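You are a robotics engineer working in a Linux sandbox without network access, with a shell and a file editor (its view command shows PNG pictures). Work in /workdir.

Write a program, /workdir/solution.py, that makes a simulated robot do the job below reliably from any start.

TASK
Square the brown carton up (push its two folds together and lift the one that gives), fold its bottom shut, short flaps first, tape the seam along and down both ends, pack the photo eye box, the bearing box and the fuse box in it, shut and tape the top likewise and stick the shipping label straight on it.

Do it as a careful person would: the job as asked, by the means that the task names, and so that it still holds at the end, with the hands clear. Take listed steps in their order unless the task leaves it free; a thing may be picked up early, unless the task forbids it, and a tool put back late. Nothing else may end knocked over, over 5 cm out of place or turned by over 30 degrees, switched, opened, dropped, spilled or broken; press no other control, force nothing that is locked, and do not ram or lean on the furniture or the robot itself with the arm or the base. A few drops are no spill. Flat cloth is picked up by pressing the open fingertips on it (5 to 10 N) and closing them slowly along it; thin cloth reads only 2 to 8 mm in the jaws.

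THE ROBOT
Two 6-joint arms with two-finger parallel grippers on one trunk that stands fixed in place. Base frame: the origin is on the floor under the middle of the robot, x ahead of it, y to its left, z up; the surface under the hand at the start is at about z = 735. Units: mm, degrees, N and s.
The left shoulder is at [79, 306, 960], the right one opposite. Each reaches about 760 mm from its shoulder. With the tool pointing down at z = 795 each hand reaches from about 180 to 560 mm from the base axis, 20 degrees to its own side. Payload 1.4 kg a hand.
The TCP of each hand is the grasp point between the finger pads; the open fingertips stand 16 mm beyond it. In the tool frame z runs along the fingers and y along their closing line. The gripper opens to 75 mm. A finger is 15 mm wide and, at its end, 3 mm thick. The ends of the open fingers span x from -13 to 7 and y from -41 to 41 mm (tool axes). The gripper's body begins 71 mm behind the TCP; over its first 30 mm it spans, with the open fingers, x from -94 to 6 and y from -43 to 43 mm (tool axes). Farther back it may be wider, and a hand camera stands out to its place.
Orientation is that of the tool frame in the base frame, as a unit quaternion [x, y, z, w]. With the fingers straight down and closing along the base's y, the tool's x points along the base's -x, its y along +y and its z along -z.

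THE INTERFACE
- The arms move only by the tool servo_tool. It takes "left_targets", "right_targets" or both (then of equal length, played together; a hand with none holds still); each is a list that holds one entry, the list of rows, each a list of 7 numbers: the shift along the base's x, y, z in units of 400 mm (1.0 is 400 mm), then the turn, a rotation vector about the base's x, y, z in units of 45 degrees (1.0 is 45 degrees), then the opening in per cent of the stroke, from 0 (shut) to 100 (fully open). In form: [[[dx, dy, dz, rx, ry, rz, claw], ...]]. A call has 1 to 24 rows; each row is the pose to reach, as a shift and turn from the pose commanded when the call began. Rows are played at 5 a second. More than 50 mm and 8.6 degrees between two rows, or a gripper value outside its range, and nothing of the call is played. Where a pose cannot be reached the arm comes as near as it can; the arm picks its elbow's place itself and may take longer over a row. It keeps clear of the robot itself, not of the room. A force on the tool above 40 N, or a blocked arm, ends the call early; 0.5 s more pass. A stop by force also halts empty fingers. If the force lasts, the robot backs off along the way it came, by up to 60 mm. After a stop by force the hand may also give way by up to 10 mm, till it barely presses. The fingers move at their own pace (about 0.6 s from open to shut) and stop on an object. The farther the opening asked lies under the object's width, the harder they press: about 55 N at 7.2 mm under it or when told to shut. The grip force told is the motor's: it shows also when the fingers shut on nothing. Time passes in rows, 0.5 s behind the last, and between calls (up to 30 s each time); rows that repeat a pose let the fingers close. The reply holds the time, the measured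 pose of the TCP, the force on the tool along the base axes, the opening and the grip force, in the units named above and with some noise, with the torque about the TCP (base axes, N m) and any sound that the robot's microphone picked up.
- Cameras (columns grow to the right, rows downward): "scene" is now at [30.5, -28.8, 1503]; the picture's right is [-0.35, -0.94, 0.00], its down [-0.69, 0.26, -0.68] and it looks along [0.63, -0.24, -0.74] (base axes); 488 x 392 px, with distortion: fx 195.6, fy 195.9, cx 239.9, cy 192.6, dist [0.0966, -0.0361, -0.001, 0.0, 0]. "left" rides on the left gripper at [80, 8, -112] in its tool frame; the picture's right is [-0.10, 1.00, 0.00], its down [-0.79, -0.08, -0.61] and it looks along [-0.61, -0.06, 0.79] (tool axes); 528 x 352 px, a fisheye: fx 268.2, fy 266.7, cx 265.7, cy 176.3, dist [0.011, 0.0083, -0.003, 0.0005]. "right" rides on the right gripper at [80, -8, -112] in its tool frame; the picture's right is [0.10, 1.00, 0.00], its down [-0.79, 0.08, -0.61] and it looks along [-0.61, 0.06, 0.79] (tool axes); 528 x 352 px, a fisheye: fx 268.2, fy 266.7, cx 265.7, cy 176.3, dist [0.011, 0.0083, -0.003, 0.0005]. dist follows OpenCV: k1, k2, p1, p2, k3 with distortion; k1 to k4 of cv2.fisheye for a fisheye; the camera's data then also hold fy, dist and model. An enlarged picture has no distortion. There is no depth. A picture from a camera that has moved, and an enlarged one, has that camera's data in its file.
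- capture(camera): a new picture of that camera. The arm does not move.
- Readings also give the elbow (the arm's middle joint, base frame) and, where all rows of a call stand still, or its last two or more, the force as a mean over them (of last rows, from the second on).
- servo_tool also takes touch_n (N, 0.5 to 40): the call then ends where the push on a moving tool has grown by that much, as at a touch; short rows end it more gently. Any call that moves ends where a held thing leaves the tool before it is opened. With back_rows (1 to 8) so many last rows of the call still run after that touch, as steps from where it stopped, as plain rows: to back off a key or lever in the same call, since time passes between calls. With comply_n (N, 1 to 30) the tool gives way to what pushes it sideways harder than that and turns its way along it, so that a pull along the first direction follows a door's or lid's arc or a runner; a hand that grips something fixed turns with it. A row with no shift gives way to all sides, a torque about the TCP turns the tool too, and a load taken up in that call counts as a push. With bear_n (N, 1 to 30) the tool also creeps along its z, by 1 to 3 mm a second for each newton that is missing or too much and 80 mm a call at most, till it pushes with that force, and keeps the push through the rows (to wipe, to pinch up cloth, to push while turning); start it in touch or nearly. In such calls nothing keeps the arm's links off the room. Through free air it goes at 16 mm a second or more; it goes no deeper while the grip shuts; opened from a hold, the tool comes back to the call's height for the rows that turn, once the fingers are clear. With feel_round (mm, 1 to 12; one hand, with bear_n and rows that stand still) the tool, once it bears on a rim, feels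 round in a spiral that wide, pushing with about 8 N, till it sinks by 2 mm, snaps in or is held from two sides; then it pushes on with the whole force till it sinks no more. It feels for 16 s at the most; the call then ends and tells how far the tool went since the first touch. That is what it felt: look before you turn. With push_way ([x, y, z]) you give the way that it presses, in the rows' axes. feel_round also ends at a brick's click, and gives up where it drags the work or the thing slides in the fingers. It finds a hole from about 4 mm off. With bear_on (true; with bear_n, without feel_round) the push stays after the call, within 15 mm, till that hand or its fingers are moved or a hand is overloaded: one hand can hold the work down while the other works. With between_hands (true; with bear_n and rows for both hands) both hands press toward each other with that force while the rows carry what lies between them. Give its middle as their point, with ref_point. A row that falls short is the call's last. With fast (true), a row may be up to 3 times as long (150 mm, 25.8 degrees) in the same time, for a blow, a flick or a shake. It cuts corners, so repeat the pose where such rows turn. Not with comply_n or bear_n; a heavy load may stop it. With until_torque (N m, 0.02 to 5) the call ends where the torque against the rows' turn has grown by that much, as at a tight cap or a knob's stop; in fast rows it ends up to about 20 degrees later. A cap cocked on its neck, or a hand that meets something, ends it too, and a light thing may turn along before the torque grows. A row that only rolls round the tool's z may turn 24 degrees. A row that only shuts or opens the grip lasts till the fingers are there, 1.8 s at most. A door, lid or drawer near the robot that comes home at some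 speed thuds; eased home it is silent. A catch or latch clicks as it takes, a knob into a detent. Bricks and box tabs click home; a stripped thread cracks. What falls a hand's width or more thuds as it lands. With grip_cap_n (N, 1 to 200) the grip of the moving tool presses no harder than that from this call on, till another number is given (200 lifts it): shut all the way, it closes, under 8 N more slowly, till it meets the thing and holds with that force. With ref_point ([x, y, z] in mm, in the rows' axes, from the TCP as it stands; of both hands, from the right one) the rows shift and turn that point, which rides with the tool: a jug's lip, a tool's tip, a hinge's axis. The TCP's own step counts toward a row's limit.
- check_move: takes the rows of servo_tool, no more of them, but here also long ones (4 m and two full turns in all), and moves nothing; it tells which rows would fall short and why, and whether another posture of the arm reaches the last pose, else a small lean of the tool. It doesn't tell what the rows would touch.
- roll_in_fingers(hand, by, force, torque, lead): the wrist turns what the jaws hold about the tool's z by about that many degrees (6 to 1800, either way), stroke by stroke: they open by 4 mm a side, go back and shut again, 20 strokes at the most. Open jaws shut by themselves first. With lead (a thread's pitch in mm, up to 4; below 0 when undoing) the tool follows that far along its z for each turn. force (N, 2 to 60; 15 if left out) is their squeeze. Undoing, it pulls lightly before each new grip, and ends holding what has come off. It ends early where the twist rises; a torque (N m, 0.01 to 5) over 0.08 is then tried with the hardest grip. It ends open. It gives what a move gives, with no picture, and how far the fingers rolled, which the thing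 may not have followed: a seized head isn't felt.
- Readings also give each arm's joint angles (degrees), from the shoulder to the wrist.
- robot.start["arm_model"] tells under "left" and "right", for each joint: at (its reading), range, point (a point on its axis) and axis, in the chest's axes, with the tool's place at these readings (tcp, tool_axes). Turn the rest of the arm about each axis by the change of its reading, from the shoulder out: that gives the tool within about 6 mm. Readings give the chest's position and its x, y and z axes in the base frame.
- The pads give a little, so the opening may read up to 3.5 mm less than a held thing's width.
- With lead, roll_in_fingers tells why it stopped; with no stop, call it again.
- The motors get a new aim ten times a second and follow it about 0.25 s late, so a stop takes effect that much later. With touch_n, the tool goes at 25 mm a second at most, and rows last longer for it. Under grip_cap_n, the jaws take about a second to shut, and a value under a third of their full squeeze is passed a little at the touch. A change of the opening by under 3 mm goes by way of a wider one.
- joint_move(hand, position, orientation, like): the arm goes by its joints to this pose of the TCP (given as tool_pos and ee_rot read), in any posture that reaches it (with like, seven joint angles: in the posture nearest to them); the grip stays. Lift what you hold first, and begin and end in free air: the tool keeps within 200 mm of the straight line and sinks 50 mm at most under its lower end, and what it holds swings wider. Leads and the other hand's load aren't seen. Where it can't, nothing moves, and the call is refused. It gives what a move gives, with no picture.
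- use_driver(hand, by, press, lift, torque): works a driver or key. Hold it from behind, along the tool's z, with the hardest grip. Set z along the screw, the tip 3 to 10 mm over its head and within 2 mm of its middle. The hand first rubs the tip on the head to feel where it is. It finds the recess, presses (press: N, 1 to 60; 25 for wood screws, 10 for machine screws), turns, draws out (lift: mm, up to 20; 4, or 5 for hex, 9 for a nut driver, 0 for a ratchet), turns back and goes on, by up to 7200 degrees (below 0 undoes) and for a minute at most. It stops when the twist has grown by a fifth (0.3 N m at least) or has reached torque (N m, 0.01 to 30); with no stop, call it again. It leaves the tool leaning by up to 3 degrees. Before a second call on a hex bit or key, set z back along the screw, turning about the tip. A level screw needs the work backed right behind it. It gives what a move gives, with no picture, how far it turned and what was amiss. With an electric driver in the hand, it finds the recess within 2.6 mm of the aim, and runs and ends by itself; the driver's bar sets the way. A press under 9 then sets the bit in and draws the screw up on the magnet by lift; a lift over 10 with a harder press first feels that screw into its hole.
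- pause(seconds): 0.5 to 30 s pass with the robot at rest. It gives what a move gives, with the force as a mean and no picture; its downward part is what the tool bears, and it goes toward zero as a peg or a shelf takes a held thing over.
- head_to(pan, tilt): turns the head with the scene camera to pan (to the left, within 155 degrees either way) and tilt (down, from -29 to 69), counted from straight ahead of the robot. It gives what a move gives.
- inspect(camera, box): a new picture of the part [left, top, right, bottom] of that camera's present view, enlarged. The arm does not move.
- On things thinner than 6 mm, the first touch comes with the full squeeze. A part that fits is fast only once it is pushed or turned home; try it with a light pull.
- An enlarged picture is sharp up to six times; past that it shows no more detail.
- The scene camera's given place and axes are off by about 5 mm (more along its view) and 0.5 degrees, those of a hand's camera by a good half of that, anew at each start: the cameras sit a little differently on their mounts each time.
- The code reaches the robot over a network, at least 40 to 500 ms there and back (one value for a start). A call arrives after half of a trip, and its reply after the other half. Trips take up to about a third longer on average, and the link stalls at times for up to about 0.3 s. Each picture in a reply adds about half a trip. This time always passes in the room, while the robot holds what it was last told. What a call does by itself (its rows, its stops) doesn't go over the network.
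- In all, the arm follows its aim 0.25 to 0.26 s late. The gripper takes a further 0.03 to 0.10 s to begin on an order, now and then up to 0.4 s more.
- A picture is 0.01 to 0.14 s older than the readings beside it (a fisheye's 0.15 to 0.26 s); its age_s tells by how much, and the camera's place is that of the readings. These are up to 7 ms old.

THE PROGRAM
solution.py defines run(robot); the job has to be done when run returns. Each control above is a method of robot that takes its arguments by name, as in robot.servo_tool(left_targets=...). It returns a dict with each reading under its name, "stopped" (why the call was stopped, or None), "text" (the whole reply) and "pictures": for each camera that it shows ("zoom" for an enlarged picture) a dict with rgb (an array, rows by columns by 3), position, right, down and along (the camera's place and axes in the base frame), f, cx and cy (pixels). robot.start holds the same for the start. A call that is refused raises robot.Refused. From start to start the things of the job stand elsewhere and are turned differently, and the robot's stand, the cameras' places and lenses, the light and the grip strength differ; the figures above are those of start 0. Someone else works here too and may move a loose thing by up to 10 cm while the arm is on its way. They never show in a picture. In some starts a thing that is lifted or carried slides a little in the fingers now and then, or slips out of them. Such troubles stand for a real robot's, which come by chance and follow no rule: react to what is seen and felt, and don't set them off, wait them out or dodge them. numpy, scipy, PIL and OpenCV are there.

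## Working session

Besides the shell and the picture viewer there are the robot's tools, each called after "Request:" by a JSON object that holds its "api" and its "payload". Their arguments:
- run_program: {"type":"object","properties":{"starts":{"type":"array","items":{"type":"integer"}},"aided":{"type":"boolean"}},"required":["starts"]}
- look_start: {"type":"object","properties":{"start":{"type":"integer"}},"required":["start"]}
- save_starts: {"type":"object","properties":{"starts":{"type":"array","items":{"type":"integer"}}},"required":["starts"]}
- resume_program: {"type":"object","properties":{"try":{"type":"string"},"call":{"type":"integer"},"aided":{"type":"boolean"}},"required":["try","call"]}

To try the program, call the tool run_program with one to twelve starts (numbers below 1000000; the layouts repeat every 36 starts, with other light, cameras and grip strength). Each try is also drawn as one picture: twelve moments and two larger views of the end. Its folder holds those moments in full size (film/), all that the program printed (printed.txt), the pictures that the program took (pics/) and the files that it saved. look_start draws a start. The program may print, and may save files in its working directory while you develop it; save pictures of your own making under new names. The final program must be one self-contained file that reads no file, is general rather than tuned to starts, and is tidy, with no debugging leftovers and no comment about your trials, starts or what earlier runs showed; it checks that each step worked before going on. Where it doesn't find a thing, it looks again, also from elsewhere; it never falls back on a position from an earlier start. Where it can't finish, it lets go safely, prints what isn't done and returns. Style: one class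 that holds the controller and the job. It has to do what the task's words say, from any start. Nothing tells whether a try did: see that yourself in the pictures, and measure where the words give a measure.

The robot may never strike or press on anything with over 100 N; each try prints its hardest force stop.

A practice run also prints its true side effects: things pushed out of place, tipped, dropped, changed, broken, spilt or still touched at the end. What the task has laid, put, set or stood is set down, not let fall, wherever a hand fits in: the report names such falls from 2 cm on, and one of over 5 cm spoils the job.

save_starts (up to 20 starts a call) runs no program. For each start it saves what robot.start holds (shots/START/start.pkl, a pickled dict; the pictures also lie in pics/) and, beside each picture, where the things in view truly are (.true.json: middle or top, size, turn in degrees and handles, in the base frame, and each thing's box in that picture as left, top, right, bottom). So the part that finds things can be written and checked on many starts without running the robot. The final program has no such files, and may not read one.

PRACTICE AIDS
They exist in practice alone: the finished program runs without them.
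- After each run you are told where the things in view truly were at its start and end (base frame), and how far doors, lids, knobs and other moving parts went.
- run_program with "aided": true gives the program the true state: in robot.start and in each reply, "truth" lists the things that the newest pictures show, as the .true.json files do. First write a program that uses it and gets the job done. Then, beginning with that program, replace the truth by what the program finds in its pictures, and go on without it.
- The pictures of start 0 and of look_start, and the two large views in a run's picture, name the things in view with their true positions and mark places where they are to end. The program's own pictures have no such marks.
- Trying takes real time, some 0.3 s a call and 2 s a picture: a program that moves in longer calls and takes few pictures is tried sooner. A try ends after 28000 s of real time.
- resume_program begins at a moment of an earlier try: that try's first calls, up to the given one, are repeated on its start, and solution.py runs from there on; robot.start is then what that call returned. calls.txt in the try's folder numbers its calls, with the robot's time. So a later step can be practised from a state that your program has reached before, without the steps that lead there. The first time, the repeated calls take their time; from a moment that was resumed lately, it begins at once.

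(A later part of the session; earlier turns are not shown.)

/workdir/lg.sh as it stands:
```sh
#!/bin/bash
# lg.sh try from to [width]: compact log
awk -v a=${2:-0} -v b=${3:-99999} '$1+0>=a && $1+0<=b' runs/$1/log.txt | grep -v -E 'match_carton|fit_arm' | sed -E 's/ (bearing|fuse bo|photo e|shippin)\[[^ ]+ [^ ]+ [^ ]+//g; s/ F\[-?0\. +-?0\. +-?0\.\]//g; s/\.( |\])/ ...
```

```bash
cd /workdir && for s in 28 3 34 19 30 25 8 16 12 27; do echo "== $s"; ./lg.sh 042_start$s 0 9999 120 | grep -E 'roll:|heard (snap|rip)|gun grip|plan right' | awk '{ $2="";$3=""; print}' | sed -E 's/ Bw.*//; s/ bbf.*//; s/ brown.*//; s/ +/ /g; s/roll: roller//; s/heard //' | tr '\n' ';' | sed -E 's/; *[0-9]+ gun grip/\n gun/g' | cut -c1-700; echo; done
```

```text
== 28
133 gun grip [-36.3 -18 -15.4] tilt 33
 gun [-36.3 -18 -15.4] tilt 33;165 rip;166  [128 -2 164] e[-4 2 1] turn [0 1 -0];167 rip;168  [65 -0 194] e[51 -42 -31] turn [-8 -6 -3];169 snap;173  [-133 -0 181] e[3 3 8] turn [1 -1 0]
 gun [-36.3 -18 -15.4] tilt 33
 gun [-37.7 -18 -16.3] tilt 27;215 rip;216  [125 0 167] e[-4 0 3] turn [0 0 -0];218  [65 0 194] e[51 -39 -32] turn [-8 -7 -3];219 snap;223  [-133 0 181] e[4 3 9] turn [1 -2 0]
 gun [-37.7 -18 -16.3] tilt 27;

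== 3
94 plan right cost 9.1 option 13
 gun [-34.7 -18 -14.3] tilt 40
 gun [-34.7 -18 -14.3] tilt 40;163 plan right cost 10.0 option 0;171 rip;172  [126 -1 163] e[1 -1 2] turn [0 -0 -0];173 rip, rip;174  [65 0 194] e[12 -5 -1] turn [-1 -2 -0];175 rip;177 rip, rip, rip, rip;179  [-133 0 181] e[1 4 7] turn [1 -1 0];180 rip;181  [-125 0 125] e[-2 -2 -1] turn [0 1 -0];182 snap;183  [-125 0 125] e[-4 -8 -9] turn [-1 2 -1]
 gun [-34.7 -18 -14.3] tilt 40
 gun [-34.7 -18 -14.3] tilt 40;344 plan right cost 16.3 option 0;353  [125 -0 89] e[7 3 2] turn [0 -1 0]
 gun [-36.3 -18 -15.4] tilt 33
 gun [-34.7 -18 -14.3] tilt 40;393 plan right cost 28.5 option 0;402  [125 -2 90] e[5 3 -3] turn [0 -1 1]
 gun [-34.7 -18 -14.3] tilt 40;

== 34
146 gun grip [-36.3 -18 -15.4] tilt 33
 gun [-36.3 -18 -15.4] tilt 33;194 plan right cost 19.3 option 0;206 rip;207  [126 -1 164] e[-3 -1 1] turn [-0 1 -0];208 rip, snap;209  [65 -0 194] e[52 -46 -37] turn [-8 -5 -5];214  [-133 0 181] e[2 -1 5] turn [-0 -0 -0]
 gun [-36.3 -18 -15.4] tilt 33
 gun [-36.3 -18 -15.4] tilt 33;

== 19
95 plan right cost 10.7 option 13;113 plan right cost 10.8 option 13;128 plan right cost 10.2 option 13
 gun [-36.3 -18 -15.4] tilt 33
 gun [-36.3 -18 -15.4] tilt 33;208  [125 0 167] e[-3 0 3] turn [0 1 -0]
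 gun [-36.3 -18 -15.4] tilt 33
 gun [-36.3 -18 -15.4] tilt 33;257 rip;258  [126 0 163] e[-3 -0 1] turn [0 1 -0];259 rip, rip;260  [65 0 194] e[6 -5 -6] turn [-1 -0 -1];263 rip, rip, rip, rip;265  [-133 -0 181] e[-0 3 4] turn [0 -0 1];266 rip, rip;267  [-125 -0 125] e[-2 -1 -2] turn [0 1 -0];268 snap;269  [-125 -0 125] e[-4 -2 -5] turn [-0 1 -0]
 gun [-36.3 -18 -15.4] tilt 33
 gun [-36.3 -18 -15.4] tilt 33;530 plan right cost 10.5 option 0;537 rip, snap, rip, rip;538  [126 -1 92] e[-1 3 -1] turn [0 0 0];539 rip, rip;540  [65 0 123] e[4 -4 -8] turn [-1 -0 -0];543 rip, rip, rip, rip;545  [-133 -0 109] e[0 1 3] turn [0 -0 -0];546 rip, rip;547  [-125 0 59] e[-1 -1 -1] turn [0 1 -0];548 snap;549  [-125 0 59] e[-2 -0 -1] turn [0 0 -0];

== 30
133 gun grip [-36.3 -18 -15.4] tilt 33
 gun [-36.3 -18 -15.4] tilt 33;172 rip;173  [125 -0 167] e[0 -1 1] turn [0 1 -1];174 rip, rip;175  [65 -0 194] e[9 -6 -5] turn [-1 -1 -1];178 rip, rip, rip, rip;180  [-133 -0 181] e[-1 1 3] turn [0 -0 0];181 rip;182  [-125 -0 125] e[-0 -3 0] turn [-0 1 -1];183 snap;184  [-125 0 125] e[-2 -1 -4] turn [-0 1 -0]
 gun [-36.3 -18 -15.4] tilt 33
 gun [-36.3 -18 -15.4] tilt 33;361 plan right cost 17.8 option 0;368 rip, rip;369  [125 -0 95] e[2 3 -0] turn [0 -1 0];370 rip, rip;371  [65 -0 123] e[8 -8 -7] turn [-1 -1 -1];374 rip, rip, rip, rip, rip;376  [-133 0 109] e[-1 0 2] turn [0 0 -0];377 snap, rip;378  [-125 0 59] e[-1 -4 -3] turn [-1 1 -1];379 snap;380  [-125 -0 59] e[-2 -2 -4] turn [-1 0 -0];

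== 25
147 gun grip [-36.3 -18 -15.4] tilt 33
 gun [-36.3 -18 -15.4] tilt 33;178 plan right cost 10.9 option 0;186 rip;187  [127 -2 163] e[-1 -4 1] turn [-0 1 -1];188 rip, rip;189  [65 0 194] e[10 -4 -3] turn [-1 -1 -0];192 rip, rip, rip, rip;194  [-133 0 181] e[2 3 4] turn [0 -0 1];195 rip;196  [-125 0 125] e[1 -2 1] turn [0 0 -0];197 snap;198  [-125 0 125] e[-0 -4 -5] turn [-0 0 -1]
 gun [-36.3 -18 -15.4] tilt 33
 gun [-36.3 -18 -15.4] tilt 33;339 plan right cost 17.3 option 0;347 rip, snap, rip, rip;348  [124 -1 91] e[5 2 -1] turn [0 -1 1];349 rip, rip;350  [65 0 123] e[8 -4 -4] turn [-1 -1 -0];353 rip, rip, rip, rip;355  [-133 0 109] e[-1 1 -0] turn [0 0 -0];356 rip;357  [-125 0 59] e[-3 -1 -0] turn [-0 1 -0];358 snap;359  [-125 0 59] e[-3 -1 -2] turn [0 1 -0];

== 8
155 gun grip [-36.3 -18 -15.4] tilt 33
 gun [-36.3 -18 -15.4] tilt 33;187 rip;188  [126 -1 163] e[-2 0 1] turn [0 0 -0];189 rip, rip;190  [65 0 194] e[8 -4 -4] turn [-1 -1 -0];193 rip, rip, rip, rip;195  [-133 0 181] e[-1 2 3] turn [0 0 0];196 rip;197  [-125 -0 125] e[3 -3 -1] turn [-1 0 -1];198 snap;199  [-125 0 125] e[3 -4 -1] turn [-1 -0 -1]
 gun [-36.3 -18 -15.4] tilt 33
 gun [-36.3 -18 -15.4] tilt 33;340 rip, rip;341  [125 -3 89] e[-1 3 -1] turn [0 0 0];342 rip, rip;343  [65 0 123] e[3 -3 -7] turn [-1 -0 0];346 rip, rip, rip, rip;348  [-133 -0 109] e[-1 -0 1] turn [-0 0 -0];349 rip;350  [-125 0 59] e[-1 -1 -0] turn [-0 1 -0];351 snap;352  [-125 0 59] e[-2 -1 -1] turn [0 0 -0];

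== 16
123 plan right cost 8.2 option 5
 gun [-36.3 -18 -15.4] tilt 33
 gun [-36.3 -18 -15.4] tilt 33;234 rip;235  [125 -2 166] e[3 0 3] turn [0 -0 -0];236 rip, rip;237  [65 -0 194] e[4 -5 -4] turn [-1 -0 -0];240 rip, rip, rip, rip;242  [-133 -0 181] e[2 0 4] turn [0 -1 -0];243 rip, rip;244  [-125 -0 125] e[6 -6 3] turn [-1 -1 -1];245 snap;246  [-125 -0 125] e[7 -5 2] turn [-1 -1 -1]
 gun [-36.3 -18 -15.4] tilt 33
 gun [-36.3 -18 -15.4] tilt 33;390 plan right cost 12.3 option 0;397 rip, rip;398  [125 -0 95] e[5 3 6] turn [1 -1 0];399 rip, rip;400  [65 -0 123] e[3 -2 -5] turn [-1 -0 -0];403 rip, rip, rip, rip;405  [-133 -0 109] e[-1 -1 1] turn [-0 1 -0];406 rip;407  [-125 -0 59] e[4 -5 0] turn [-1 -1 -0];408 snap;409  [-125 0 59] e[4 -3 -0] turn [-1 -1 -0];423 plan right cost 44.0 option 0;

== 12
148 gun grip [-36.3 -18 -15.4] tilt 33
 gun [-36.3 -18 -15.4] tilt 33;178 rip;179  [125 0 167] e[-2 -0 1] turn [0 0 -0];180 rip, rip;181  [65 -0 194] e[9 -5 -3] turn [-1 -1 -0];184 rip, rip, rip, rip;186  [-133 0 181] e[3 1 5] turn [0 -0 -0];187 snap, rip;188  [-125 -0 125] e[0 -4 -3] turn [-0 1 -1];189 snap;190  [-125 -0 125] e[-2 -2 -6] turn [-0 1 -1];

== 27
89 plan right cost 9.0 option 15;129 plan right cost 12.9 option 15
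 gun [-36.3 -18 -15.4] tilt 33
 gun [-36.3 -18 -15.4] tilt 33;203 rip;204  [126 -1 163] e[2 1 -0] turn [0 -0 -0];205 rip, rip;206  [65 -0 194] e[0 -7 -10] turn [-1 1 -1];209 rip, rip, rip, rip;211  [-133 -0 181] e[1 0 2] turn [0 0 -0];212 rip, rip;213  [-125 -0 125] e[8 -6 3] turn [-1 -1 -1];215  [-125 -0 125] e[9 -5 0] turn [-1 -1 -1];216 snap;217  [-125 0 125] e[5 -2 -1] turn [-0 -1 -0];
```

```bash
cd /workdir && ls runs/042_start28 runs/042_start28/pics | head -80; cat runs/042_start28/calls.txt | sed -n 160,175p | cut -c1-150
```

```text
runs/042_start28:
calls.txt
film
film.png
gun_159.pkl
gun_210.pkl
log.txt
pics
printed.txt
solution.py
state_0.pkl
state_111.pkl
state_121.pkl
state_130.pkl
state_183.pkl
state_233.pkl
state_29.pkl
state_88.pkl

runs/042_start28/pics:
000_left.json
000_left.png
000_right.json
000_right.png
000_scene.json
000_scene.png
005_scene.json
005_scene.png
006_zoom.json
006_zoom.png
007_zoom.json
007_zoom.png
008_zoom.json
008_zoom.png
009_zoom.json
009_zoom.png
010_zoom.json
010_zoom.png
011_zoom.json
011_zoom.png
012_zoom.json
012_zoom.png
013_zoom.json
013_zoom.png
014_zoom.json
014_zoom.png
016_scene.json
016_scene.png
017_zoom.json
017_zoom.png
018_zoom.json
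018_zoom.png
019_zoom.json
019_zoom.png
021_scene.json
021_scene.png
022_zoom.json
022_zoom.png
023_zoom.json
023_zoom.png
024_zoom.json
024_zoom.png
028_left.json
028_left.png
029_right.json
029_right.png
031_zoom.json
031_zoom.png
036_left.json
036_left.png
040_left.json
040_left.png
044_left.json
044_left.png
047_left.json
047_left.png
051_left.json
051_left.png
054_left.json
054_left.png
160 360.6 s servo_tool
161 362.3 s servo_tool
162 364.1 s servo_tool
163 365.1 s servo_tool
164 366.0 s servo_tool
165 369.0 s servo_tool
166 369.1 s inspect
167 373.7 s servo_tool
168 373.8 s inspect
169 379.2 s servo_tool
170 380.8 s servo_tool
171 386.2 s servo_tool
172 388.9 s servo_tool
173 389.0 s inspect
174 392.3 s servo_tool
175 393.4 s servo_tool
```

```bash
cd /workdir && ls runs/042_start28/pics/*zoom.png | tail -14 | tr '\n' ' '; echo; ls runs/042_start34/pics/*zoom.png | tail -8| tr '\n' ' '; cat mont.py
```

```text
runs/042_start28/pics/172_zoom.png runs/042_start28/pics/198_zoom.png runs/042_start28/pics/200_zoom.png runs/042_start28/pics/206_zoom.png runs/042_start28/pics/218_zoom.png runs/042_start28/pics/220_zoom.png runs/042_start28/pics/229_zoom.png runs/042_start28/pics/254_zoom.png runs/042_start28/pics/256_zoom.png runs/042_start28/pics/261_zoom.png runs/042_start28/pics/273_zoom.png runs/042_start28/pics/275_zoom.png runs/042_start28/pics/285_zoom.png runs/042_start28/pics/294_zoom.png 
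runs/042_start34/pics/250_zoom.png runs/042_start34/pics/252_zoom.png runs/042_start34/pics/258_zoom.png runs/042_start34/pics/270_zoom.png runs/042_start34/pics/272_zoom.png runs/042_start34/pics/277_zoom.png runs/042_start34/pics/279_zoom.png runs/042_start34/pics/285_zoom.png import sys,cv2,numpy as np
def mont(files,out,cols,scale=1.0,crop=None,labels=None):
    ims=[]
    for i,f in enumerate(files):
        im=cv2.imread(f) if isinstance(f,str) else f
        if crop: im=im[crop[1]:crop[3],crop[0]:crop[2]]
        if scale!=1: im=cv2.resize(im,None,fx=scale,fy=scale,interpolation=cv2.INTER_CUBIC if scale>1 else cv2.INTER_AREA)
        im=im.copy()
        cv2.putText(im,labels[i] if labels else (f.split('/')[-1] if isinstance(f,str) else str(i)),(3,14),0,0.45,(0,255,255),1)
        ims.append(im)
    h=max(i.shape[0] for i in ims); w=max(i.shape[1] for i in ims)
    rows=(len(ims)+cols-1)//cols
    M=np.zeros((rows*h,cols*w,3),np.uint8)
    for k,im in enumerate(ims):
        M[(k//cols)*h:(k//cols)*h+im.shape[0],(k%cols)*w:(k%cols)*w+im.shape[1]]=im
    cv2.imwrite(out,M)
if __name__=='__main__':
    mont(sys.argv[4:],sys.argv[1],int(sys.argv[2]),float(sys.argv[3]))
```

```bash
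cd /workdir && A=runs/042_start28/pics; B=runs/042_start34/pics; python3 mont.py v/m.png 3 1 $A/198_zoom.png $A/200_zoom.png $A/206_zoom.png $B/250_zoom.png $B/252_zoom.png $B/258_zoom.png
```

```text
(no output)
```

View /workdir/v/m.png

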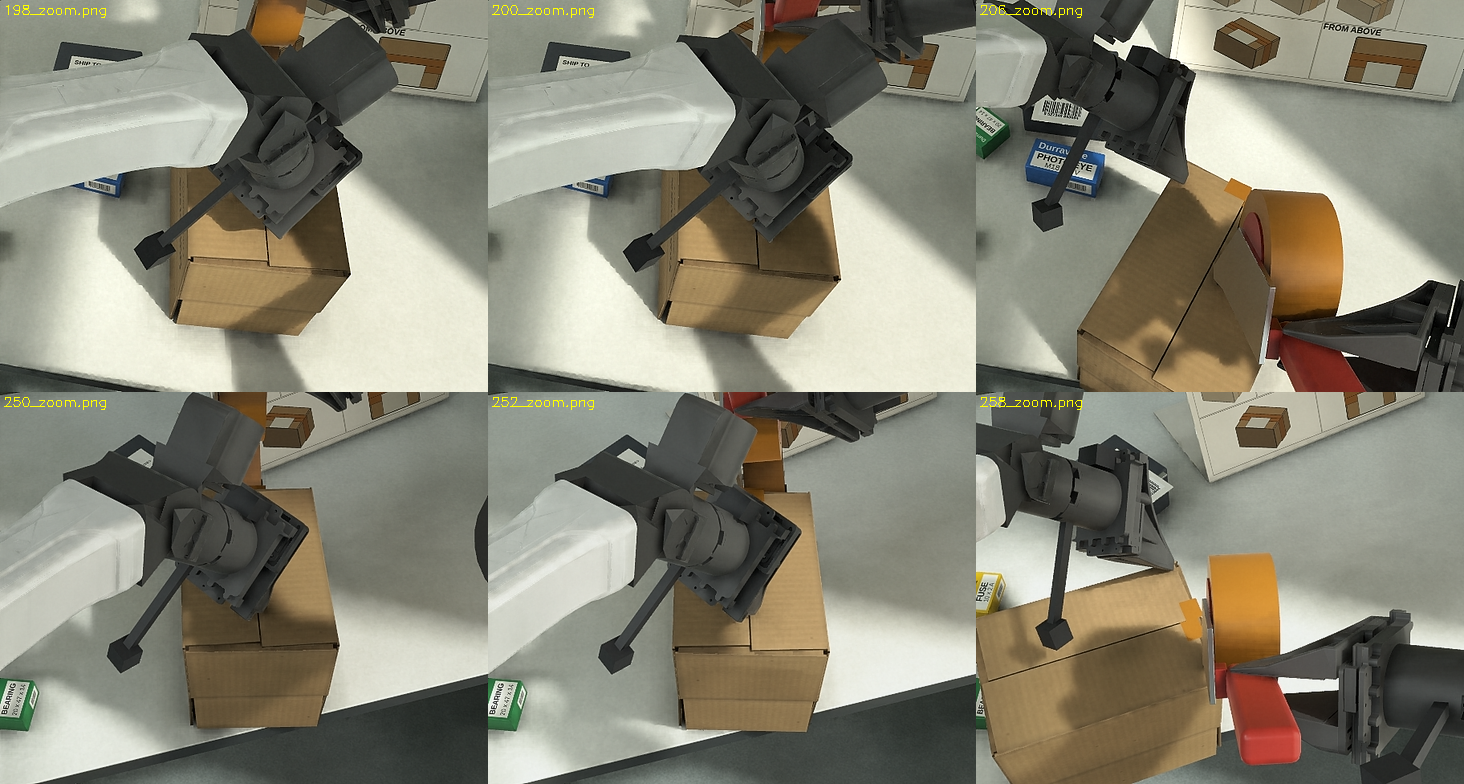

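```bash
cd /workdir && f=""; for s in 30 25 19 8 16; do f="$f $(ls runs/042_start$s/pics/*zoom.png | tail -1)"; done; python3 mont.py v/m.png 3 1 $f; for s in 30 25 19 8 16; do echo "-- $s"; cat runs/042_start$s/printed.txt | head -5; ./lg.sh 042_start$s 0 9999 260 | grep -E 'final|label_on_top|tape_cover'; done
```

```text
-- 30
 196 521 37 tape_cover: 1.0
 392 1043 66 tape_cover: 1.0
 393 1043 66 label_on_top: None
 411 1097 69 label_on_top: [-1.6 -28.7 0.6]
 412 1097 69 label_on_top: [-1.7 -28.8 0.5]
 417 1116 69 label_on_top: [-1.6 -28.7 0.6]
 419 1116 69 final Bw=92 brown c[447, 42, 787]y6t90 btf=90 fbf=90 ftf=90 ltf=93 lw=88 rtf=91 rw=88 -596.0, 764.0], 9.0)]
-- 25
 210 498 36 tape_cover: 1.0
 371 886 61 tape_cover: 1.0
 372 886 61 label_on_top: None
 391 938 64 label_on_top: [-2.6 -31.1 0.1]
 392 938 64 label_on_top: [-2.5 -31.2 0.2]
 397 956 64 label_on_top: [-2.5 -31.1 0.1]
 399 956 64 final Bw=93 brown c[370, 16, 787]y16t90 btf=90 fbf=90 ftf=90 lbf=90 ltf=94 lw=87 rtf=93 rw=87 -562.0, 764.0], 14.0), ([587.0, 108.0, 772.0], -102.0)]
-- 19
 281 760 79 tape_cover: 1.0
 561 1395 114 tape_cover: 1.0
 562 1395 114 label_on_top: None
 581 1444 117 label_on_top: [-1.9 33.6 0 ]
 582 1444 117 label_on_top: [-1.8 33.5 0.1]
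 587 1462 117 label_on_top: [-1.8 33.6 0.1]
 589 1462 117 final Bw=92 brown c[450, -64, 787]y1t90 btf=90 fbf=90 ftf=90 lbf=90 ltf=92 lw=88 rtf=92 rw=88 -562.0, 764.0], -4.0), ([633.0, 43.0, 772.0], -102.0)]
-- 8
 211 494 43 tape_cover: 1.0
 364 874 68 tape_cover: 1.0
 365 874 68 label_on_top: None
 384 928 70 label_on_top: [-4.7 -31.8 0.2]
 385 928 71 label_on_top: [-4.6 -31.8 0.2]
 390 945 71 label_on_top: [-4.7 -31.8 0.2]
 392 945 71 final Bw=91 brown c[373, 5, 787]y17t90 btf=90 ftf=90 lbf=90 ltf=94 lw=89 rtf=92 rw=89 -542.0, 764.0], -1.0), ([581.0, 99.0, 772.0], -69.0)]
-- 16
 258 618 44 tape_cover: 1.0
 421 1051 74 tape_cover: 1.0
 422 1051 74 label_on_top: None
 441 1103 77 label_on_top: [-13.3 -31.9 -2.6]
 442 1103 77 label_on_top: [-13.3 -31.9 -2.5]
 447 1123 77 label_on_top: [-13.3 -31.9 -2.4]
 449 1123 77 final Bw=91 brown c[300, 99, 787]y36t90 btf=90 fbf=90 ftf=90 lbf=90 ltf=94 lw=89 rtf=93 rw=89 -695.0, 764.0], 9.0), ([562.0, -25.0, 772.0], -90.0)]
```

View /workdir/v/m.png

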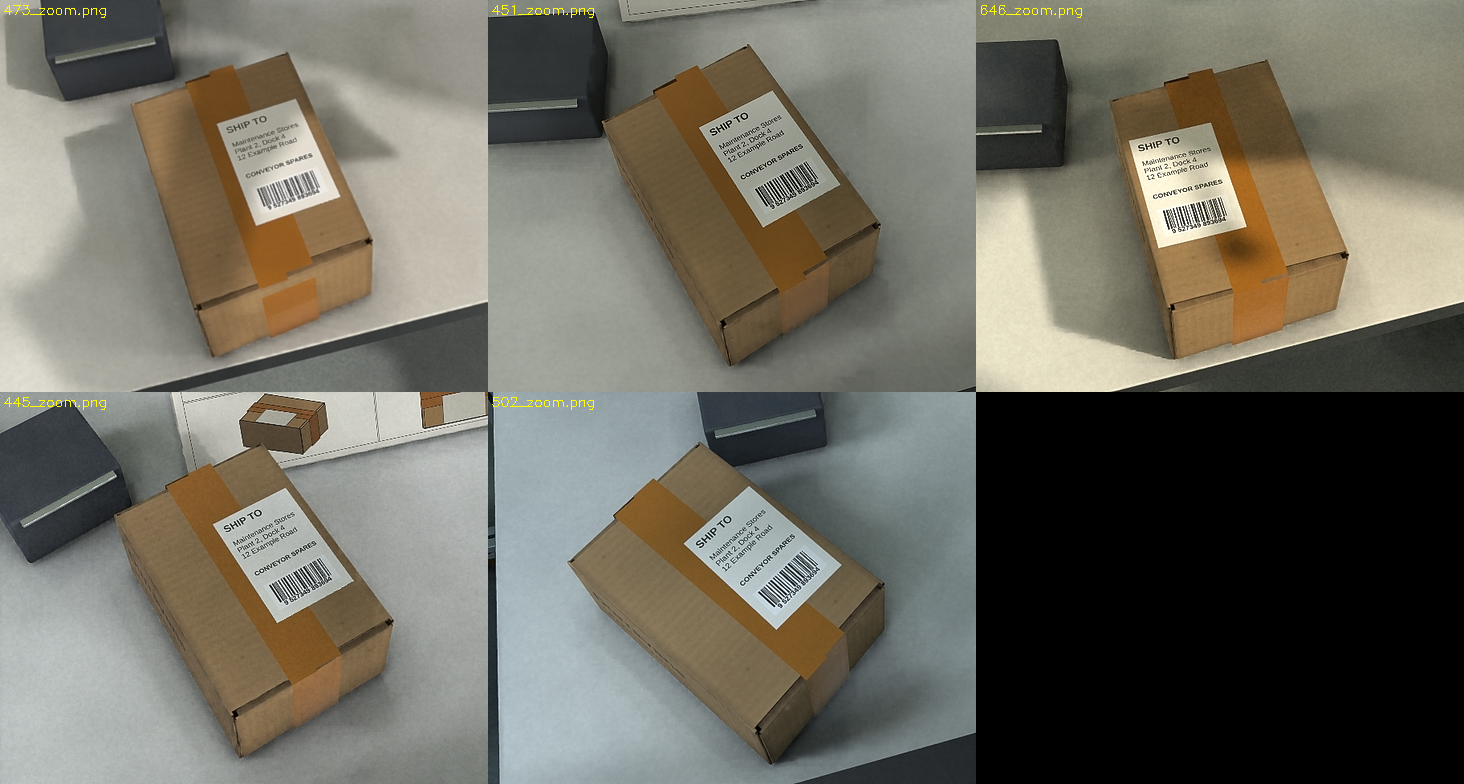

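```bash
cd /workdir && head -9 runs/042_start4/log.txt | cut -c1-120; ./lg.sh 042_start4 138 300 130 | grep -E 'drag|shove|measure|plan|let_go|====|gun grip|refind' | sed -E 's/ (Bw|bbf|brown).*//'; echo; head -9 runs/042_start34/log.txt | cut -c1-120; ./lg.sh 042_start34 123 240 130 | grep -E 'drag|shove|measure|plan|let_go|====|gun grip|refind' | sed -E 's/ (Bw|bbf|brown).*//'
```

```text
   0    0    0 ==== 0 find the things
  12    6    2 survey: edges 374.0 308.0
      photo eye box [454.3 -30.6 129.8] true ([459.0, -36.0, 754.0], 130.0, 0)
      carton [ 475.5 -233.2  -92.7] true ([483.0, -238.0, 737.0], -92.0, 0)
      label [ 739.  -101.9   19.2] true ([745.0, -105.0, 810.0], -71.0, 0)
      bearing box [612.3  12.1  85.4] true ([617.0, 7.0, 750.0], -5.0, 0)
      leaflet [ 956. -450.   -4.] true None
      tape gun [ 612.6 -610.5   25.4] true None
      fuse box [636.9 117.8  55. ] true ([641.0, 113.0, 748.0], 56.0, 0)
 138 297 28 measure_corner: 92.1 [504.6 -56.8 -92.4]
 138 297 28 ==== 4 stand it bottom up
 139 297 28 measure: 0 [504.8 -56.6 -92.5]
 148 325 30 measure: 0 [508.4 -58.5 -92.2]
 148 325 30 ==== 5 fold the short flaps of the bottom
 149 325 30 measure: 0 [508.4 -58.5 -92.1]
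 162 356 31 measure: 0 [511.7 -59.4 -92.5]
 162 356 31 ==== 6 fold the long flaps and tape the seam of the bottom
 163 356 31 measure: 0 [511.6 -59.5 87.5]
 165 361 31 refind: tape gun [612.5 -610.5 25.4] true ([625.0, -616.0, 764.0], 25.0, 0)
 165 361 31 plan right cost 16.7 option 0
 165 361 31 gun grip [-53.3 -18 -12.9] tilt 47
 165 361 34 drag [511.6 -59.5 87.5] -> [471.6 -129.1 -10.3]
 174 389 34 measure: 0 [505.2 -128.6 58.2]
 174 389 36 drag [505.2 -128.6 58.2] -> [467.6 -149.3 -11 ]
 183 413 37 measure: 0 [486.9 -148.9 5.8]
 183 413 39 drag [486.9 -148.9 5.8] -> [475.5 -195 -16.6]
 191 432 39 measure: 0 [483.9 -212.2 -1.4]
 191 432 41 drag [483.9 -212.2 -1.4] -> [467.6 -166.3 -12.5]
 199 451 42 measure: 0 [478.4 -146.2 -4 ]
 199 451 44 drag [478.4 -146.2 -4 ] -> [474.6 -144.2 -11.9]
 207 470 45 measure: 0 [475.9 -144.6 -6.1]
 207 470 47 drag [475.9 -144.6 -6.1] -> [477.9 -193.1 -16.5]
 215 490 47 measure: 0 [476.8 -207.5 -9.9]
 215 490 50 drag [476.8 -207.5 -9.9] -> [477 -199.6 -17.1]
 223 509 50 measure: 0 [475.7 -201.9 -11.9]
 223 509 52 drag [475.7 -201.9 -11.9] -> [476.4 -196.3 -16.9]
 231 527 53 measure: 0 [476.9 -192.9 -16 ]
 231 527 55 plan left cost 12.1 option 1
 231 527 55 plan left cost 9.5 option 1
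 239 562 55 plan right cost 16.7 option 0
 239 562 55 gun grip [-53.3 -18 -12.9] tilt 47
 246 576 56 plan right cost 224.4 option 0
 246 576 56 let_go RuntimeError: the right hand has no way there
 256 605 56 ==== 6 fold the long flaps and tape the seam of the bottom
 257 605 56 measure: 3 [478 -198.2 -17.4]
 259 609 56 refind: tape gun [618.8 -622.6 26.2] true ([625.0, -616.0, 764.0], 25.0, 0)
 259 609 56 plan right cost 35.2 option 0
 259 609 56 gun grip [-78.3 -18 -12.9] tilt 47
 259 609 59 shove [478 -198.2 -17.4] -> [475.6 -192.6 -16.4]
 267 637 59 measure: 0 [477.9 -193 -16.7]
 267 637 62 plan left cost 12.1 option 1
 267 637 62 plan left cost 9.5 option 1
 275 671 62 plan right cost 35.2 option 0
 275 671 62 gun grip [-78.3 -18 -12.9] tilt 47
 283 688 62 plan right cost 301.8 option 0
 283 688 62 let_go RuntimeError: the right hand has no way there
 294 722 62 ==== 6 fold the long flaps and tape the seam of the bottom
 295 722 63 measure: 3 [477.1 -198.3 -17.9]
 297 726 63 refind: tape gun [628.1 -630.4 26.3] true ([631.0, -628.0, 764.0], 26.0, 0)
 297 726 63 plan right cost 196.3 option 0
 297 726 63 let_go RuntimeError: the right hand has no way there

   0    0    0 ==== 0 find the things
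  12    7    3 survey: edges 382.0 314.0
      label [741.8 -80.5  32.5] true ([745.0, -81.0, 810.0], -57.0, 0)
      photo eye box [425.  -14.4  95.3] true ([428.0, -16.0, 754.0], 96.0, 0)
      leaflet [ 968. -414.   16.] true None
      fuse box [512.6  17.   96.8] true ([516.0, 15.0, 748.0], -83.0, 0)
      bearing box [475.7 150.9 -20.6] true ([478.0, 148.0, 750.0], -20.0, 0)
      tape gun [ 595.6 -597.1   -4.7] true None
      carton [ 528.2 -235.1 -105.6] true ([533.0, -237.0, 737.0], -105.0, 0)
 123 277 24 measure_corner: 92.3 [514.9 -108.5 -94.1]
 123 277 24 ==== 4 stand it bottom up
 124 277 24 measure: 0 [515.1 -108.4 -94.3]
 134 312 26 measure: 0 [517.3 -112 -93.6]
 134 312 26 ==== 5 fold the short flaps of the bottom
 135 312 26 measure: 0 [517.3 -112 -93.6]
 143 340 27 measure: 0 [520.9 -112.8 -94.6]
 143 340 27 ==== 6 fold the long flaps and tape the seam of the bottom
 144 340 27 measure: 0 [521 -112.7 85.4]
 146 344 27 refind: tape gun [595.5 -597.1 -4.8] true ([603.0, -600.0, 764.0], -5.0, 0)
 146 344 27 gun grip [-36.3 -18 -15.4] tilt 33
 146 344 30 drag [521 -112.7 85.4] -> [488.4 -162 -12.3]
 155 374 30 measure: 0 [509.6 -153.3 11.4]
 155 374 32 drag [509.6 -153.3 11.4] -> [488.4 -157.5 -11.8]
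 163 394 33 measure: 0 [492.6 -156.9 -5.8]
 163 394 36 drag [492.6 -156.9 -5.8] -> [486.2 -155.8 -11 ]
 171 414 36 measure: 0 [487.4 -154.8 -9.4]
 171 414 38 drag [487.4 -154.8 -9.4] -> [488.5 -154.3 -11.5]
 179 433 39 measure: 0 [485 -151.6 -11.1]
 187 468 41 gun grip [-36.3 -18 -15.4] tilt 33
 194 483 41 plan right cost 19.3 option 0
 214 526 42 let_go RuntimeError: the tape does not run
 224 554 42 ==== 6 fold the long flaps and tape the seam of the bottom
 225 554 42 measure: 4 [413.8 4.9 -84.7]
 227 559 43 refind: tape gun [598.6 -602.2 -4.9] true ([296.0, -113.0, 1050.0], -11.0, 90)
 227 559 43 gun grip [-36.3 -18 -15.4] tilt 33
 227 559 46 shove [413.8 4.9 -84.7] -> [475.6 -111.2 -5.8]
 227 559 46 plan left cost 1291.1 option 22
 227 559 46 let_go RuntimeError: the left hand has no way there
 231 571 46 ==== 6 fold the long flaps and tape the seam of the bottom
 232 571 47 measure: 4 [413.7 4.9 -84.6]
 234 575 47 refind: tape gun [598.6 -602.2 -4.9] true ([296.0, -113.0, 1050.0], -11.0, 90)
 234 575 47 gun grip [-36.3 -18 -15.4] tilt 33
 234 575 50 shove [413.7 4.9 -84.6] -> [483.4 -124 -8.3]
 234 575 50 plan left cost 1288.9 option 22
 234 575 50 let_go RuntimeError: the left hand has no way there
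```

```bash
cd /workdir && cat dev.py sim.py t1.py t3.py
```

```text
import glob,json,pickle,time,sys,os
os.environ.setdefault('OMP_NUM_THREADS','1'); os.environ.setdefault('OPENBLAS_NUM_THREADS','1')
_all=f'/tmp/all_{os.getpid()}.py'
open(_all,'w').write(''.join(open(f).read() for f in sorted(glob.glob('/workdir/src/*.py'))))
exec(compile(open(_all).read(),_all,'exec'))
np.set_printoptions(precision=1,suppress=True,linewidth=200)
def load(f):
    c=json.load(open(f[:-4]+'.json')); c['rgb']=cv2.imread(f)[...,::-1].copy(); return c
def draw(view,shape,im=None,col=(0,255,0),s=1):
    if im is None: im=cv2.resize(np.ascontiguousarray(view['rgb'][...,::-1]),None,fx=s,fy=s,interpolation=cv2.INTER_CUBIC)
    for c,V in shape:
        r=(project(view,outline(view,V,10)@V)+.5)*s-.5
        cv2.polylines(im,[np.round(r*16).astype(np.int32)],True,col,1,cv2.LINE_AA,4)
    return im
def tile(ims,cols,f='v/m.png'):
    h=max(i.shape[0] for i in ims);w=max(i.shape[1] for i in ims)
    ims=[np.pad(i,((0,h-i.shape[0]),(0,w-i.shape[1]),(0,0))) for i in ims]; ims+=[ims[0]*0]*(-len(ims)%cols)
    cv2.imwrite(f,np.vstack([np.hstack(ims[i:i+cols]) for i in range(0,len(ims),cols)]))
def tp(t,dyaw=0): return np.array([*t['centre'][:2],t['yaw']+dyaw])
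class _U(pickle.Unpickler):
    def find_class(s,m,n):
        return globals()[n] if n in globals() and not m.startswith('numpy') and m!='builtins' else super().find_class(m,n)
def job_at(run,call):
    k,st=_U(open(f'/workdir/runs/{run}/state_{call}.pkl','rb')).load()
    j=Packer.__new__(Packer); j.__dict__.update(st,loads=dict.fromkeys(SIDE,EMPTY),returns={},homes={},adrift=set(),laid=set()); return j
"""Offline planning test: perfect perception, kinematic arms."""
from dev import *
LAY=pickle.load(open('/workdir/layouts.pkl','rb'))
FIX={6:dict(edges=(324,400)),10:dict(edges=(224,420)),9:{'tape gun':(450,-520,0)},28:{'tape gun':(440,-536,10)},24:{'tape gun':(520,-500,12)},35:{'tape gun':(500,-620,12)},
     4:{'tape gun':(615,-610,20)},1:{'leaflet':(652,-434,1)}}
class Fake:
    class Refused(Exception): pass
    def __init__(s,n): s.start=pickle.load(open(f'/workdir/shots/{n}/start.pkl','rb'))
    def pause(s,**k): return s.start
class Sim(Packer):
    def __init__(s,n,verbose):
        super().__init__(Fake(n)); s.n=n; s.rows=0; s.log=[]; s.verbose=verbose; s.bent=False; s.worst=0
        for h in SIDE: s.errors[h][[3,6]]=3,12
    def say(s,t): s.log.append(t)
    def survey(s):
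        P=dict(LAY[s.n],**FIX.get(s.n,{})); s.near,s.left=P.pop('edges'); s.places={k:np.array(v,float) for k,v in P.items()}
    def calibrate(s): s.say('views %d %d'%tuple(len(np.unique(s.view_points(h),axis=0)) for h in SIDE))
    def refind(s,name): pass
    def confirm(s,hand,name): s.expect=22 if name=='tape gun' else BOXES[name][1][1]; return s.places[name]
    def fit_arm(s,h): pass
    def measure(s,*shapes):
        s.stand_back()
        if shapes: s.shape=shapes[0]
        return 0
    def tape_cover(s): return 1
    labelled=0
    def label_on_top(s):
        s.labelled+=1; return np.array([0,30,0.]) if s.labelled>1 else None
    def push_box(s,n): a=s.places[n]; super().push_box(n); s.say('PUSH %s %s'%(n[:5],(s.places[n]-a).round()))
    def shove(s,g): super().shove(g); s.say('shove %s'%s.places['carton'].round())
    def measure_corner(s):
        s.stand_back()
        if s.bent: s.corner=90; s.shape=lying_shape(90)
    def break_open(s,p): s.bent=True; return True
    def drag(s,g): s.expect=3; super().drag(g); s.say('drag %s'%s.places['carton'].round())
    def slide(s,g): super().slide(g); s.say('slide %s'%s.places['carton'].round())
    def shift_box(s,n,d): k=len(s.log); super().shift_box(n,d); s.log[k:]=[x for x in s.log[k:] if 'PUSH' in x]; s.say('BOX %s %s'%(n[:5],s.places[n].round()))
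    def tip_over(s,*a): super().tip_over(*a); s.say('tip %s'%s.places['carton'].round())
    def opening(s,h): return s.expect
    def tip(s,h): return s.last[h]
    last={}
    def follow(s,ways,*a,**k):
        for h,w in ways.items(): s.last[h]=w.poses[-1]
        super().follow(ways,*a,**k)
    def roll(s,t,h):
        super().roll(t,h)
        return 'rip snap'
    def drive(s,routes,step=36,hold=0):
        for h,r in routes.items(): s.command[h]=r[-1]
        s.rows+=max(map(len,routes.values()))+hold+3
    def travel(s,goals):
        if not s.verbose>1: return s.drive({h:g[None] for h,g in goals.items()})
        super().travel(goals)
    def plan(s,hand,action,start=None,goal=None,load=EMPTY,blocks=()):
        c=s.rate(hand,action,s.places['carton'] if start is None else start,goal,load,blocks=blocks)
        if sys._getframe(1).f_code.co_name=='lay_label' and 'peel' not in sys._getframe(1).f_locals: return super().plan(hand,action,start,goal,load,blocks)
        if sys._getframe(1).f_code.co_name!='shift_box' and c.min()>s.worst: s.worst=c.min(); s.where=s.stepname
        s.say('%s%.0f'%(hand[0],c.min())+('!' if c.min()>20 else ''))
        return super().plan(hand,action,start,goal,load,blocks)
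    def retry(s,work,*a,**k): return work(*a)
    def go(s,upto=99):
        for name,step in s.steps()[:upto]:
            t=time.time(); s.log=[]; s.stepname=name
            try: step()
            except RuntimeError as e:
                print(s.n,'FAIL',name,e,*s.log); return
            if s.verbose or any('!' in x or 'PUSH' in x for x in s.log) or sum('BOX' in x for x in s.log)>2: print(f'{s.n:2d} {name[:22]:22s} {time.time()-t:4.1f}s',*s.log,flush=True)
        print(s.n,'done worst %.0f'%s.worst,s.where[:22],'rows',s.rows,flush=True)
if __name__=='__main__':
    for n in eval(sys.argv[1]): Sim(n,int(sys.argv[2])).go(int(sys.argv[3]) if len(sys.argv)>3 else 99)
from dev import *
j=job_at('040_start3',350)
print(j.errors, j.near)
j.places={'carton':j.places['carton']}
place=np.array([487.2,-165.2,-11.2])
def detail(j,hand,action,place,load=EMPTY,k=None):
    c=j.rate(hand,action,place,None,load); k=c.argmin() if k is None else k
    w=moved(on_table(*place),chain(action[k][1]))
    q,fr,room=j.posture(hand,w.poses); idle,give=j.orders(hand,q,fr,w.forces,load)
    m,r=j.arm_balls(fr,w.widths,np.vstack([FINGER_BALLS,load.balls,HAND_BALLS]))
    bm=j.body_margin(fr,m,r)
    lag=length(origin(arm_frames(hand, idle + give)[-1]) - origin(arm_frames(hand, idle)[-1]))
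    for i in range(len(q)): print(i,origin(w.poses[i]).round(),q[i].round(),(idle+give)[i].round(),'room %.0f body %.0f lag %.0f'%(room[i],bm[i],lag[i]))
    print(c[k])
if __name__=='__main__':
    g=gun_grip(35,-45)
    detail(j,'right',taping(UPRIGHT,g),place,gun_load(g))
from sim import *
ims=[]
for n in range(36):
    P=dict(LAY[n],**FIX.get(n,{})); near,left=P.pop('edges')
    im=np.full((230,330,3),255,np.uint8)
    f=lambda p: np.round(np.c_[(500-p[:,1])/4.2,(1000-p[:,0])/4.2]).astype(np.int32)
    cv2.polylines(im,[f(np.array([[near,left],[near+750,left],[near+750,left-1200],[near,left-1200]]))],True,(150,150,150))
    for k,v in P.items():
        col={'photo eye box':(255,0,0),'bearing box':(0,160,0),'fuse box':(0,200,230),'tape gun':(0,0,255),'carton':(60,110,160)}.get(k,(0,0,0))
        for c in HULLS.get(k,[bounds(SHAPES['carton'])]):
            cv2.polylines(im,[cv2.convexHull(f(carry(on_table(*v),c)))],True,col)
    for b in ((60,300),(60,-300),(430,-130)): cv2.circle(im,tuple(f(np.array([b]))[0].tolist()),3,(0,0,0),-1)
    cv2.putText(im,str(n),(2,14),0,.5,(0,0,0)); ims.append(im)
tile(ims,6)
```

```bash
cd /workdir && ./lg.sh 042_start12 222 305 330 | sed -E 's/ (Bw|bbf|btf)=.*brown/ brown/'; grep -h REACH runs/042_start*/log.txt | wc -l
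```

```text
 222 617 48 measure: 0 [410.7 -96.9 1.5] brown c[425, -176, 787]y-178t90 fbf=90 lw=88 rbf=92 rw=88
 222 617 48 ==== 9 bring it within reach
 223 617 48 measure: 0 [410.8 -96.9 1.6] brown c[425, -176, 787]y-178t90 fbf=90 lw=88 rbf=92 rw=88
 223 617 54 ==== 10 pack the photo eye box
 224 617 55 measure: 0 [410.9 -96.9 1.6] brown c[425, -176, 787]y-178t90 fbf=90 lw=88 rbf=92 rw=88
 225 617 55 refind: photo eye box [685.5 273.2 -23.8] true ([693.0, 271.0, 754.0], 156.0, 0)
 226 617 55 refind: photo eye box [685.5 273.3 -23.8] true ([693.0, 271.0, 754.0], 156.0, 0)
 228 633 55 l [686 273 837] e[1 -1 3] w70
 230 634 55 confirm: [-9.8 7.1 -1.4]
 231 637 55 l [676 280 757] e[1 -1 3] w70
 232 640 55 l [676 280 757] e[1 -1 3] w48
 233 643 55 l [676 280 837] e[-3 -1 -7] w48
 236 652 55 l [374 103 767] e[1 -1 0] w48
 237 654 55 l [374 103 757] e[5 -3 8] F[0 0 -2] w48
 238 655 55 l [374 103 757] e[1 -1 2] w64
 239 657 55 l [374 103 827] e[-0 0 -3] w64
 239 657 55 shift_box: photo eye box [373.9 103.2 -17.9]
 241 661 56 measure: 0 [410.9 -97 1.5] brown c[425, -176, 787]y-178t90 fbf=90 lw=88 rbf=92 rw=88
 242 661 56 refind: photo eye box [388.7 97.7 -17.2] true ([396.0, 95.0, 754.0], 163.0, 0)
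 245 674 56 r [389 98 837] e[0 0 1] w70
 247 676 56 confirm: [-1.1 0.9 0.2]
 248 679 56 r [388 99 757] e[1 2 4] w70
 249 682 56 r [388 99 757] e[-0 -1 -0] w48
 250 684 56 r [388 99 837] e[1 -2 -4] w48
 253 698 56 r [410 -66 783] e[-1 0 3] w48
 254 700 56 r [410 -66 769] e[-2 -1 -0] F[0 0 -2] w48
 255 702 56 r [410 -66 769] e[-2 -1 -0] w56
 256 705 56 r [401 -88 967] e[-0 0 -1] w56
 256 705 56 ==== 11 pack the bearing box
 258 709 56 measure: 0 [410.9 -96.9 1.5] brown c[425, -176, 787]y-178t90 fbf=90 lw=88 rbf=90 rw=88
 259 709 56 refind: bearing box [602.7 344.7 -37.9] true ([609.0, 341.0, 750.0], -37.0, 0)
 260 709 56 refind: bearing box [602.6 344.7 -37.8] true ([609.0, 341.0, 750.0], -37.0, 0)
 262 718 58 l [603 345 829] e[-3 1 2] w75
 264 720 58 confirm: [-3 -1.8 -1.3]
 265 722 58 l [600 343 749] e[0 1 3] w75
 266 725 58 l [600 343 749] e[-0 1 1] w54
 267 728 58 l [600 343 829] e[-6 0 -12] w54
 269 734 58 l [378 115 759] e[-4 1 -2] w54
 270 736 58 l [378 115 749] e[-4 1 4] F[0 0 -2] w54
 271 738 58 l [378 115 749] e[-0 -1 2] w70
 272 740 58 l [378 115 819] e[-1 -1 -3] w70
 272 740 58 shift_box: bearing box [377.7 115.3 -15.8]
 274 743 58 measure: 0 [410.7 -97 1.5] brown c[425, -176, 787]y-178t90 fbf=90 lw=88 rbf=90 rw=88
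 275 743 58 refind: bearing box [375.9 117.2 -15.5] true ([383.0, 114.0, 750.0], -105.0, 0)
 277 754 59 REACH right hand out of reach, approached as far as the arm can: row 14 (row 14: the arm would meet the other arm; short by 18.0 mm and 4.0 degrees) right joints allow a turn about the tool's z of: [0.0, -20.0] chest position: [0.0, -0.0, 960.0] chest axes: [[1.0, 0[5, 0, 0, 100, 60, 90, 0] [59, 51, 0, 54, 66, 94, -9
 278 754 59 REFUSED joint_move it found no way there; nothing moved
 279 755 59 let_go RuntimeError: a pose was out of reach
 280 758 59 l [368 275 1045] e[-0 -0 1] w75
 281 760 59 REACH right hand out of reach, approached as far as the arm can: row 4 (row 4: the arm would meet the other arm; short by 7.0 mm and 0.0 degrees) right joints allow a turn about the tool's z of: [0.0, -20.0] chest position: [0.0, -0.0, 960.0] chest axes: [[1.0, 0.0,[5, 2, 0, 84, 74, 90, 0] [58, 52, 0, 45, 74, 94, -97
 281 760 59 r [379 105 929] e[2 1 -31] w75
 286 774 59 ==== 11 pack the bearing box
 287 774 59 measure: 0 [410.8 -97 1.5] brown c[425, -176, 787]y-178t90 fbf=90 lw=88 rbf=90 rw=88
 288 774 59 refind: bearing box [375.8 117.2 -15.4] true ([383.0, 114.0, 750.0], -105.0, 0)
 290 785 59 REACH right hand out of reach, approached as far as the arm can: row 14 (row 14: the arm would meet the other arm; short by 22.0 mm and 4.0 degrees) right joints allow a turn about the tool's z of: [0.0, -20.0] chest position: [0.0, -0.0, 960.0] chest axes: [[1.0, 0[5, 0, 0, 100, 60, 90, 0] [58, 50, 0, 54, 66, 93, -9
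 292 787 59 let_go RuntimeError: a pose was out of reach
 293 790 59 l [368 277 1046] e[-1 0 -0] w75
 294 792 59 r [379 104 929] e[0 -1 3] w75
 297 803 59 ==== 11 pack the bearing box
 298 803 60 measure: 0 [410.7 -96.9 1.5] brown c[425, -176, 787]y-178t90 fbf=90 lw=88 rbf=90 rw=88
 299 803 60 refind: bearing box [375.8 117.2 -15.4] true ([383.0, 114.0, 750.0], -105.0, 0)
 301 814 60 REACH right hand out of reach, approached as far as the arm can: row 14 (row 14: the arm would meet the other arm; short by 21.0 mm and 4.0 degrees) right joints allow a turn about the tool's z of: [0.0, -20.0] chest position: [0.0, -0.0, 960.0] chest axes: [[1.0, 0[5, 0, 0, 100, 60, 90, 0] [58, 50, 0, 54, 66, 94, -9
 303 817 60 let_go RuntimeError: a pose was out of reach
 304 819 60 l [368 276 1045] e[-2 0 -0] w75
 305 821 60 REACH right hand out of reach, approached as far as the arm can: row 5 (row 5: the arm would meet the other arm; short by 13.0 mm and 0.0 degrees) right joints allow a turn about the tool's z of: [0.0, -20.0] chest position: [0.0, -0.0, 960.0] chest axes: [[1.0, 0.0[5, 2, 0, 84, 74, 90, 0] [58, 52, 0, 42, 76, 94, -97
9
```

```bash
cd /workdir && head -9 runs/042_start11/log.txt | cut -c1-120; ./lg.sh 042_start11 70 135 200 | sed -E 's/ (Bw|bbf|btf)=.*brown/ brown/'; grep fit_arm runs/042_start11/log.txt | cut -c1-150
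```

```text
   0    0    0 ==== 0 find the things
  12    6    3 survey: edges 222.0 306.0
      label [557.1  38.9  -8.3] true ([564.0, 47.0, 810.0], -98.0, 0)
      carton [ 360.8 -184.2  -83.9] true ([370.0, -177.0, 737.0], -83.0, 0)
      bearing box [562.3 -87.9  40.2] true ([571.0, -79.0, 750.0], -49.0, 0)
      photo eye box [379.1 130.3  27. ] true ([385.0, 137.0, 754.0], -153.0, 0)
      tape gun [ 475.6 -669.9   25.3] true None
      fuse box [406.7  30.6  55.1] true ([414.0, 38.0, 748.0], 56.0, 0)
      leaflet [ 832. -254.    8.] true None
 70 120 6 refind: bearing box [562.3 -87.8 40.2] true ([571.0, -79.0, 750.0], -49.0, 0)
 71 120 6 refind: fuse box [406.6 30.6 55.1] true ([414.0, 38.0, 748.0], 56.0, 0)
 71 120 7 ==== 2 make room
 73 127 7 refind: bearing box [562.4 -87.8 40.1] true ([571.0, -79.0, 750.0], -49.0, 0)
 73 127 7 plan right cost 8.9 option 11
 75 134 7 r [562 -88 829] e[-0 -0 1] w74
 77 135 8 confirm: [1.2 -0 0.3]
 78 138 8 r [564 -88 749] e[0 -0 3] w74
 79 140 8 r [564 -88 749] e[0 0 1] w54
 80 142 8 r [564 -88 829] e[-5 -2 -12] w54
 81 148 8 REACH right hand out of reach, approached as far as the arm can: row 23 (row 23: the arm would meet the other arm; short by 12.0 mm and 2.0 degrees) right joints allow a turn about the tool'
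 82 150 8 r [318 210 759] e[35 -21 10] w54
 83 151 8 r [318 210 749] e[33 -24 7] F[0 0 -2] w54
 84 153 8 r [318 210 749] e[36 -18 12] w70
 85 154 8 r [318 210 819] e[39 -18 6] w70
 85 154 8 shift_box: bearing box [317.8 210.4 78.5]
 85 154 8 ==== 3 square the carton up
 89 162 8 measure_corner: 2.2 [361 -184.2 -83.9] brown c[370, -177, 737]y-83t0 lw=2
 90 162 14 refind: fuse box [406.6 30.6 55.1] true ([414.0, 38.0, 748.0], 56.0, 0)
 92 176 14 l [407 31 825] e[-1 1 0] w62
 94 177 14 confirm: [-2.9 -2.2 -0.2]
 95 179 14 l [404 28 745] e[0 -1 2] w62
 96 182 14 l [404 28 745] e[-1 -0 0] w39
 97 184 14 l [404 28 825] e[-0 -0 -1] w39
 100 193 14 l [577 198 755] e[3 -2 5] w39
 101 195 14 l [577 198 745] e[-1 -1 -0] F[0 0 -2] w39
 102 197 14 l [577 198 745] e[-1 -1 -2] w56
 103 198 14 l [577 198 815] e[-1 -1 -5] w56
 103 198 14 shift_box: fuse box [577.2 198.3 -15.1]
 105 201 14 measure: 0 [361 -184 -84] brown c[370, -177, 737]y-83t0 lw=2
 106 201 20 refind: photo eye box [381.3 128.9 25.2] true ([388.0, 135.0, 754.0], -154.0, 0)
 108 212 20 l [381 129 837] e[-1 0 1] w70
 110 213 20 confirm: [-0.2 0.5 -0.2]
 111 216 20 l [381 129 757] e[1 -2 11] w70
 111 216 20 let_go RuntimeError: the hand did not get round the photo eye box
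 112 218 20 l [382 128 828] e[-2 2 -2] w75
 113 220 20 r [352 -408 1050] e[-1 0 1] w75
 116 225 20 refind: photo eye box [381.3 128.8 25.2] true ([388.0, 135.0, 754.0], -154.0, 0)
 118 230 21 l [381 129 837] e[0 -0 3] w70
 120 231 21 confirm: [-0.1 0.8 -0.2]
 121 233 21 l [381 130 757] e[1 -2 11] w70
 121 233 21 let_go RuntimeError: the hand did not get round the photo eye box
 122 235 21 l [382 128 828] e[-2 1 -3] w75
 123 238 21 r [351 -406 1050] e[0 1 -0] w75
 126 242 21 refind: photo eye box [381.3 128.8 25.2] true ([388.0, 135.0, 754.0], -154.0, 0)
 128 247 21 l [381 129 837] e[1 2 2] w70
 130 248 21 confirm: [0.1 0.7 -0.3]
 131 250 21 l [381 130 757] e[1 -1 11] w70
 131 250 21 let_go RuntimeError: the hand did not get round the photo eye box
 132 253 21 l [383 129 828] e[-3 1 -3] w75
 133 255 21 r [350 -406 1048] e[-1 1 0] w75
 135 259 21 ==== 3 square the carton up
  71  120    7 fit_arm: left 8 [-0.  -0.5  0.9  2.3 -1.1 -1.8  9.6 -1.2  2.7  1.3 -1.4  0.8 -0.   0.1 -0. ]
  71  120    7 fit_arm: right 8 [ -1.5  -0.1  -0.1  -1.5   1.9  -1.2 -15.2  -4.1   5.5   0.2   1.2   2.5   0.1  -0.1  -0.1]
```

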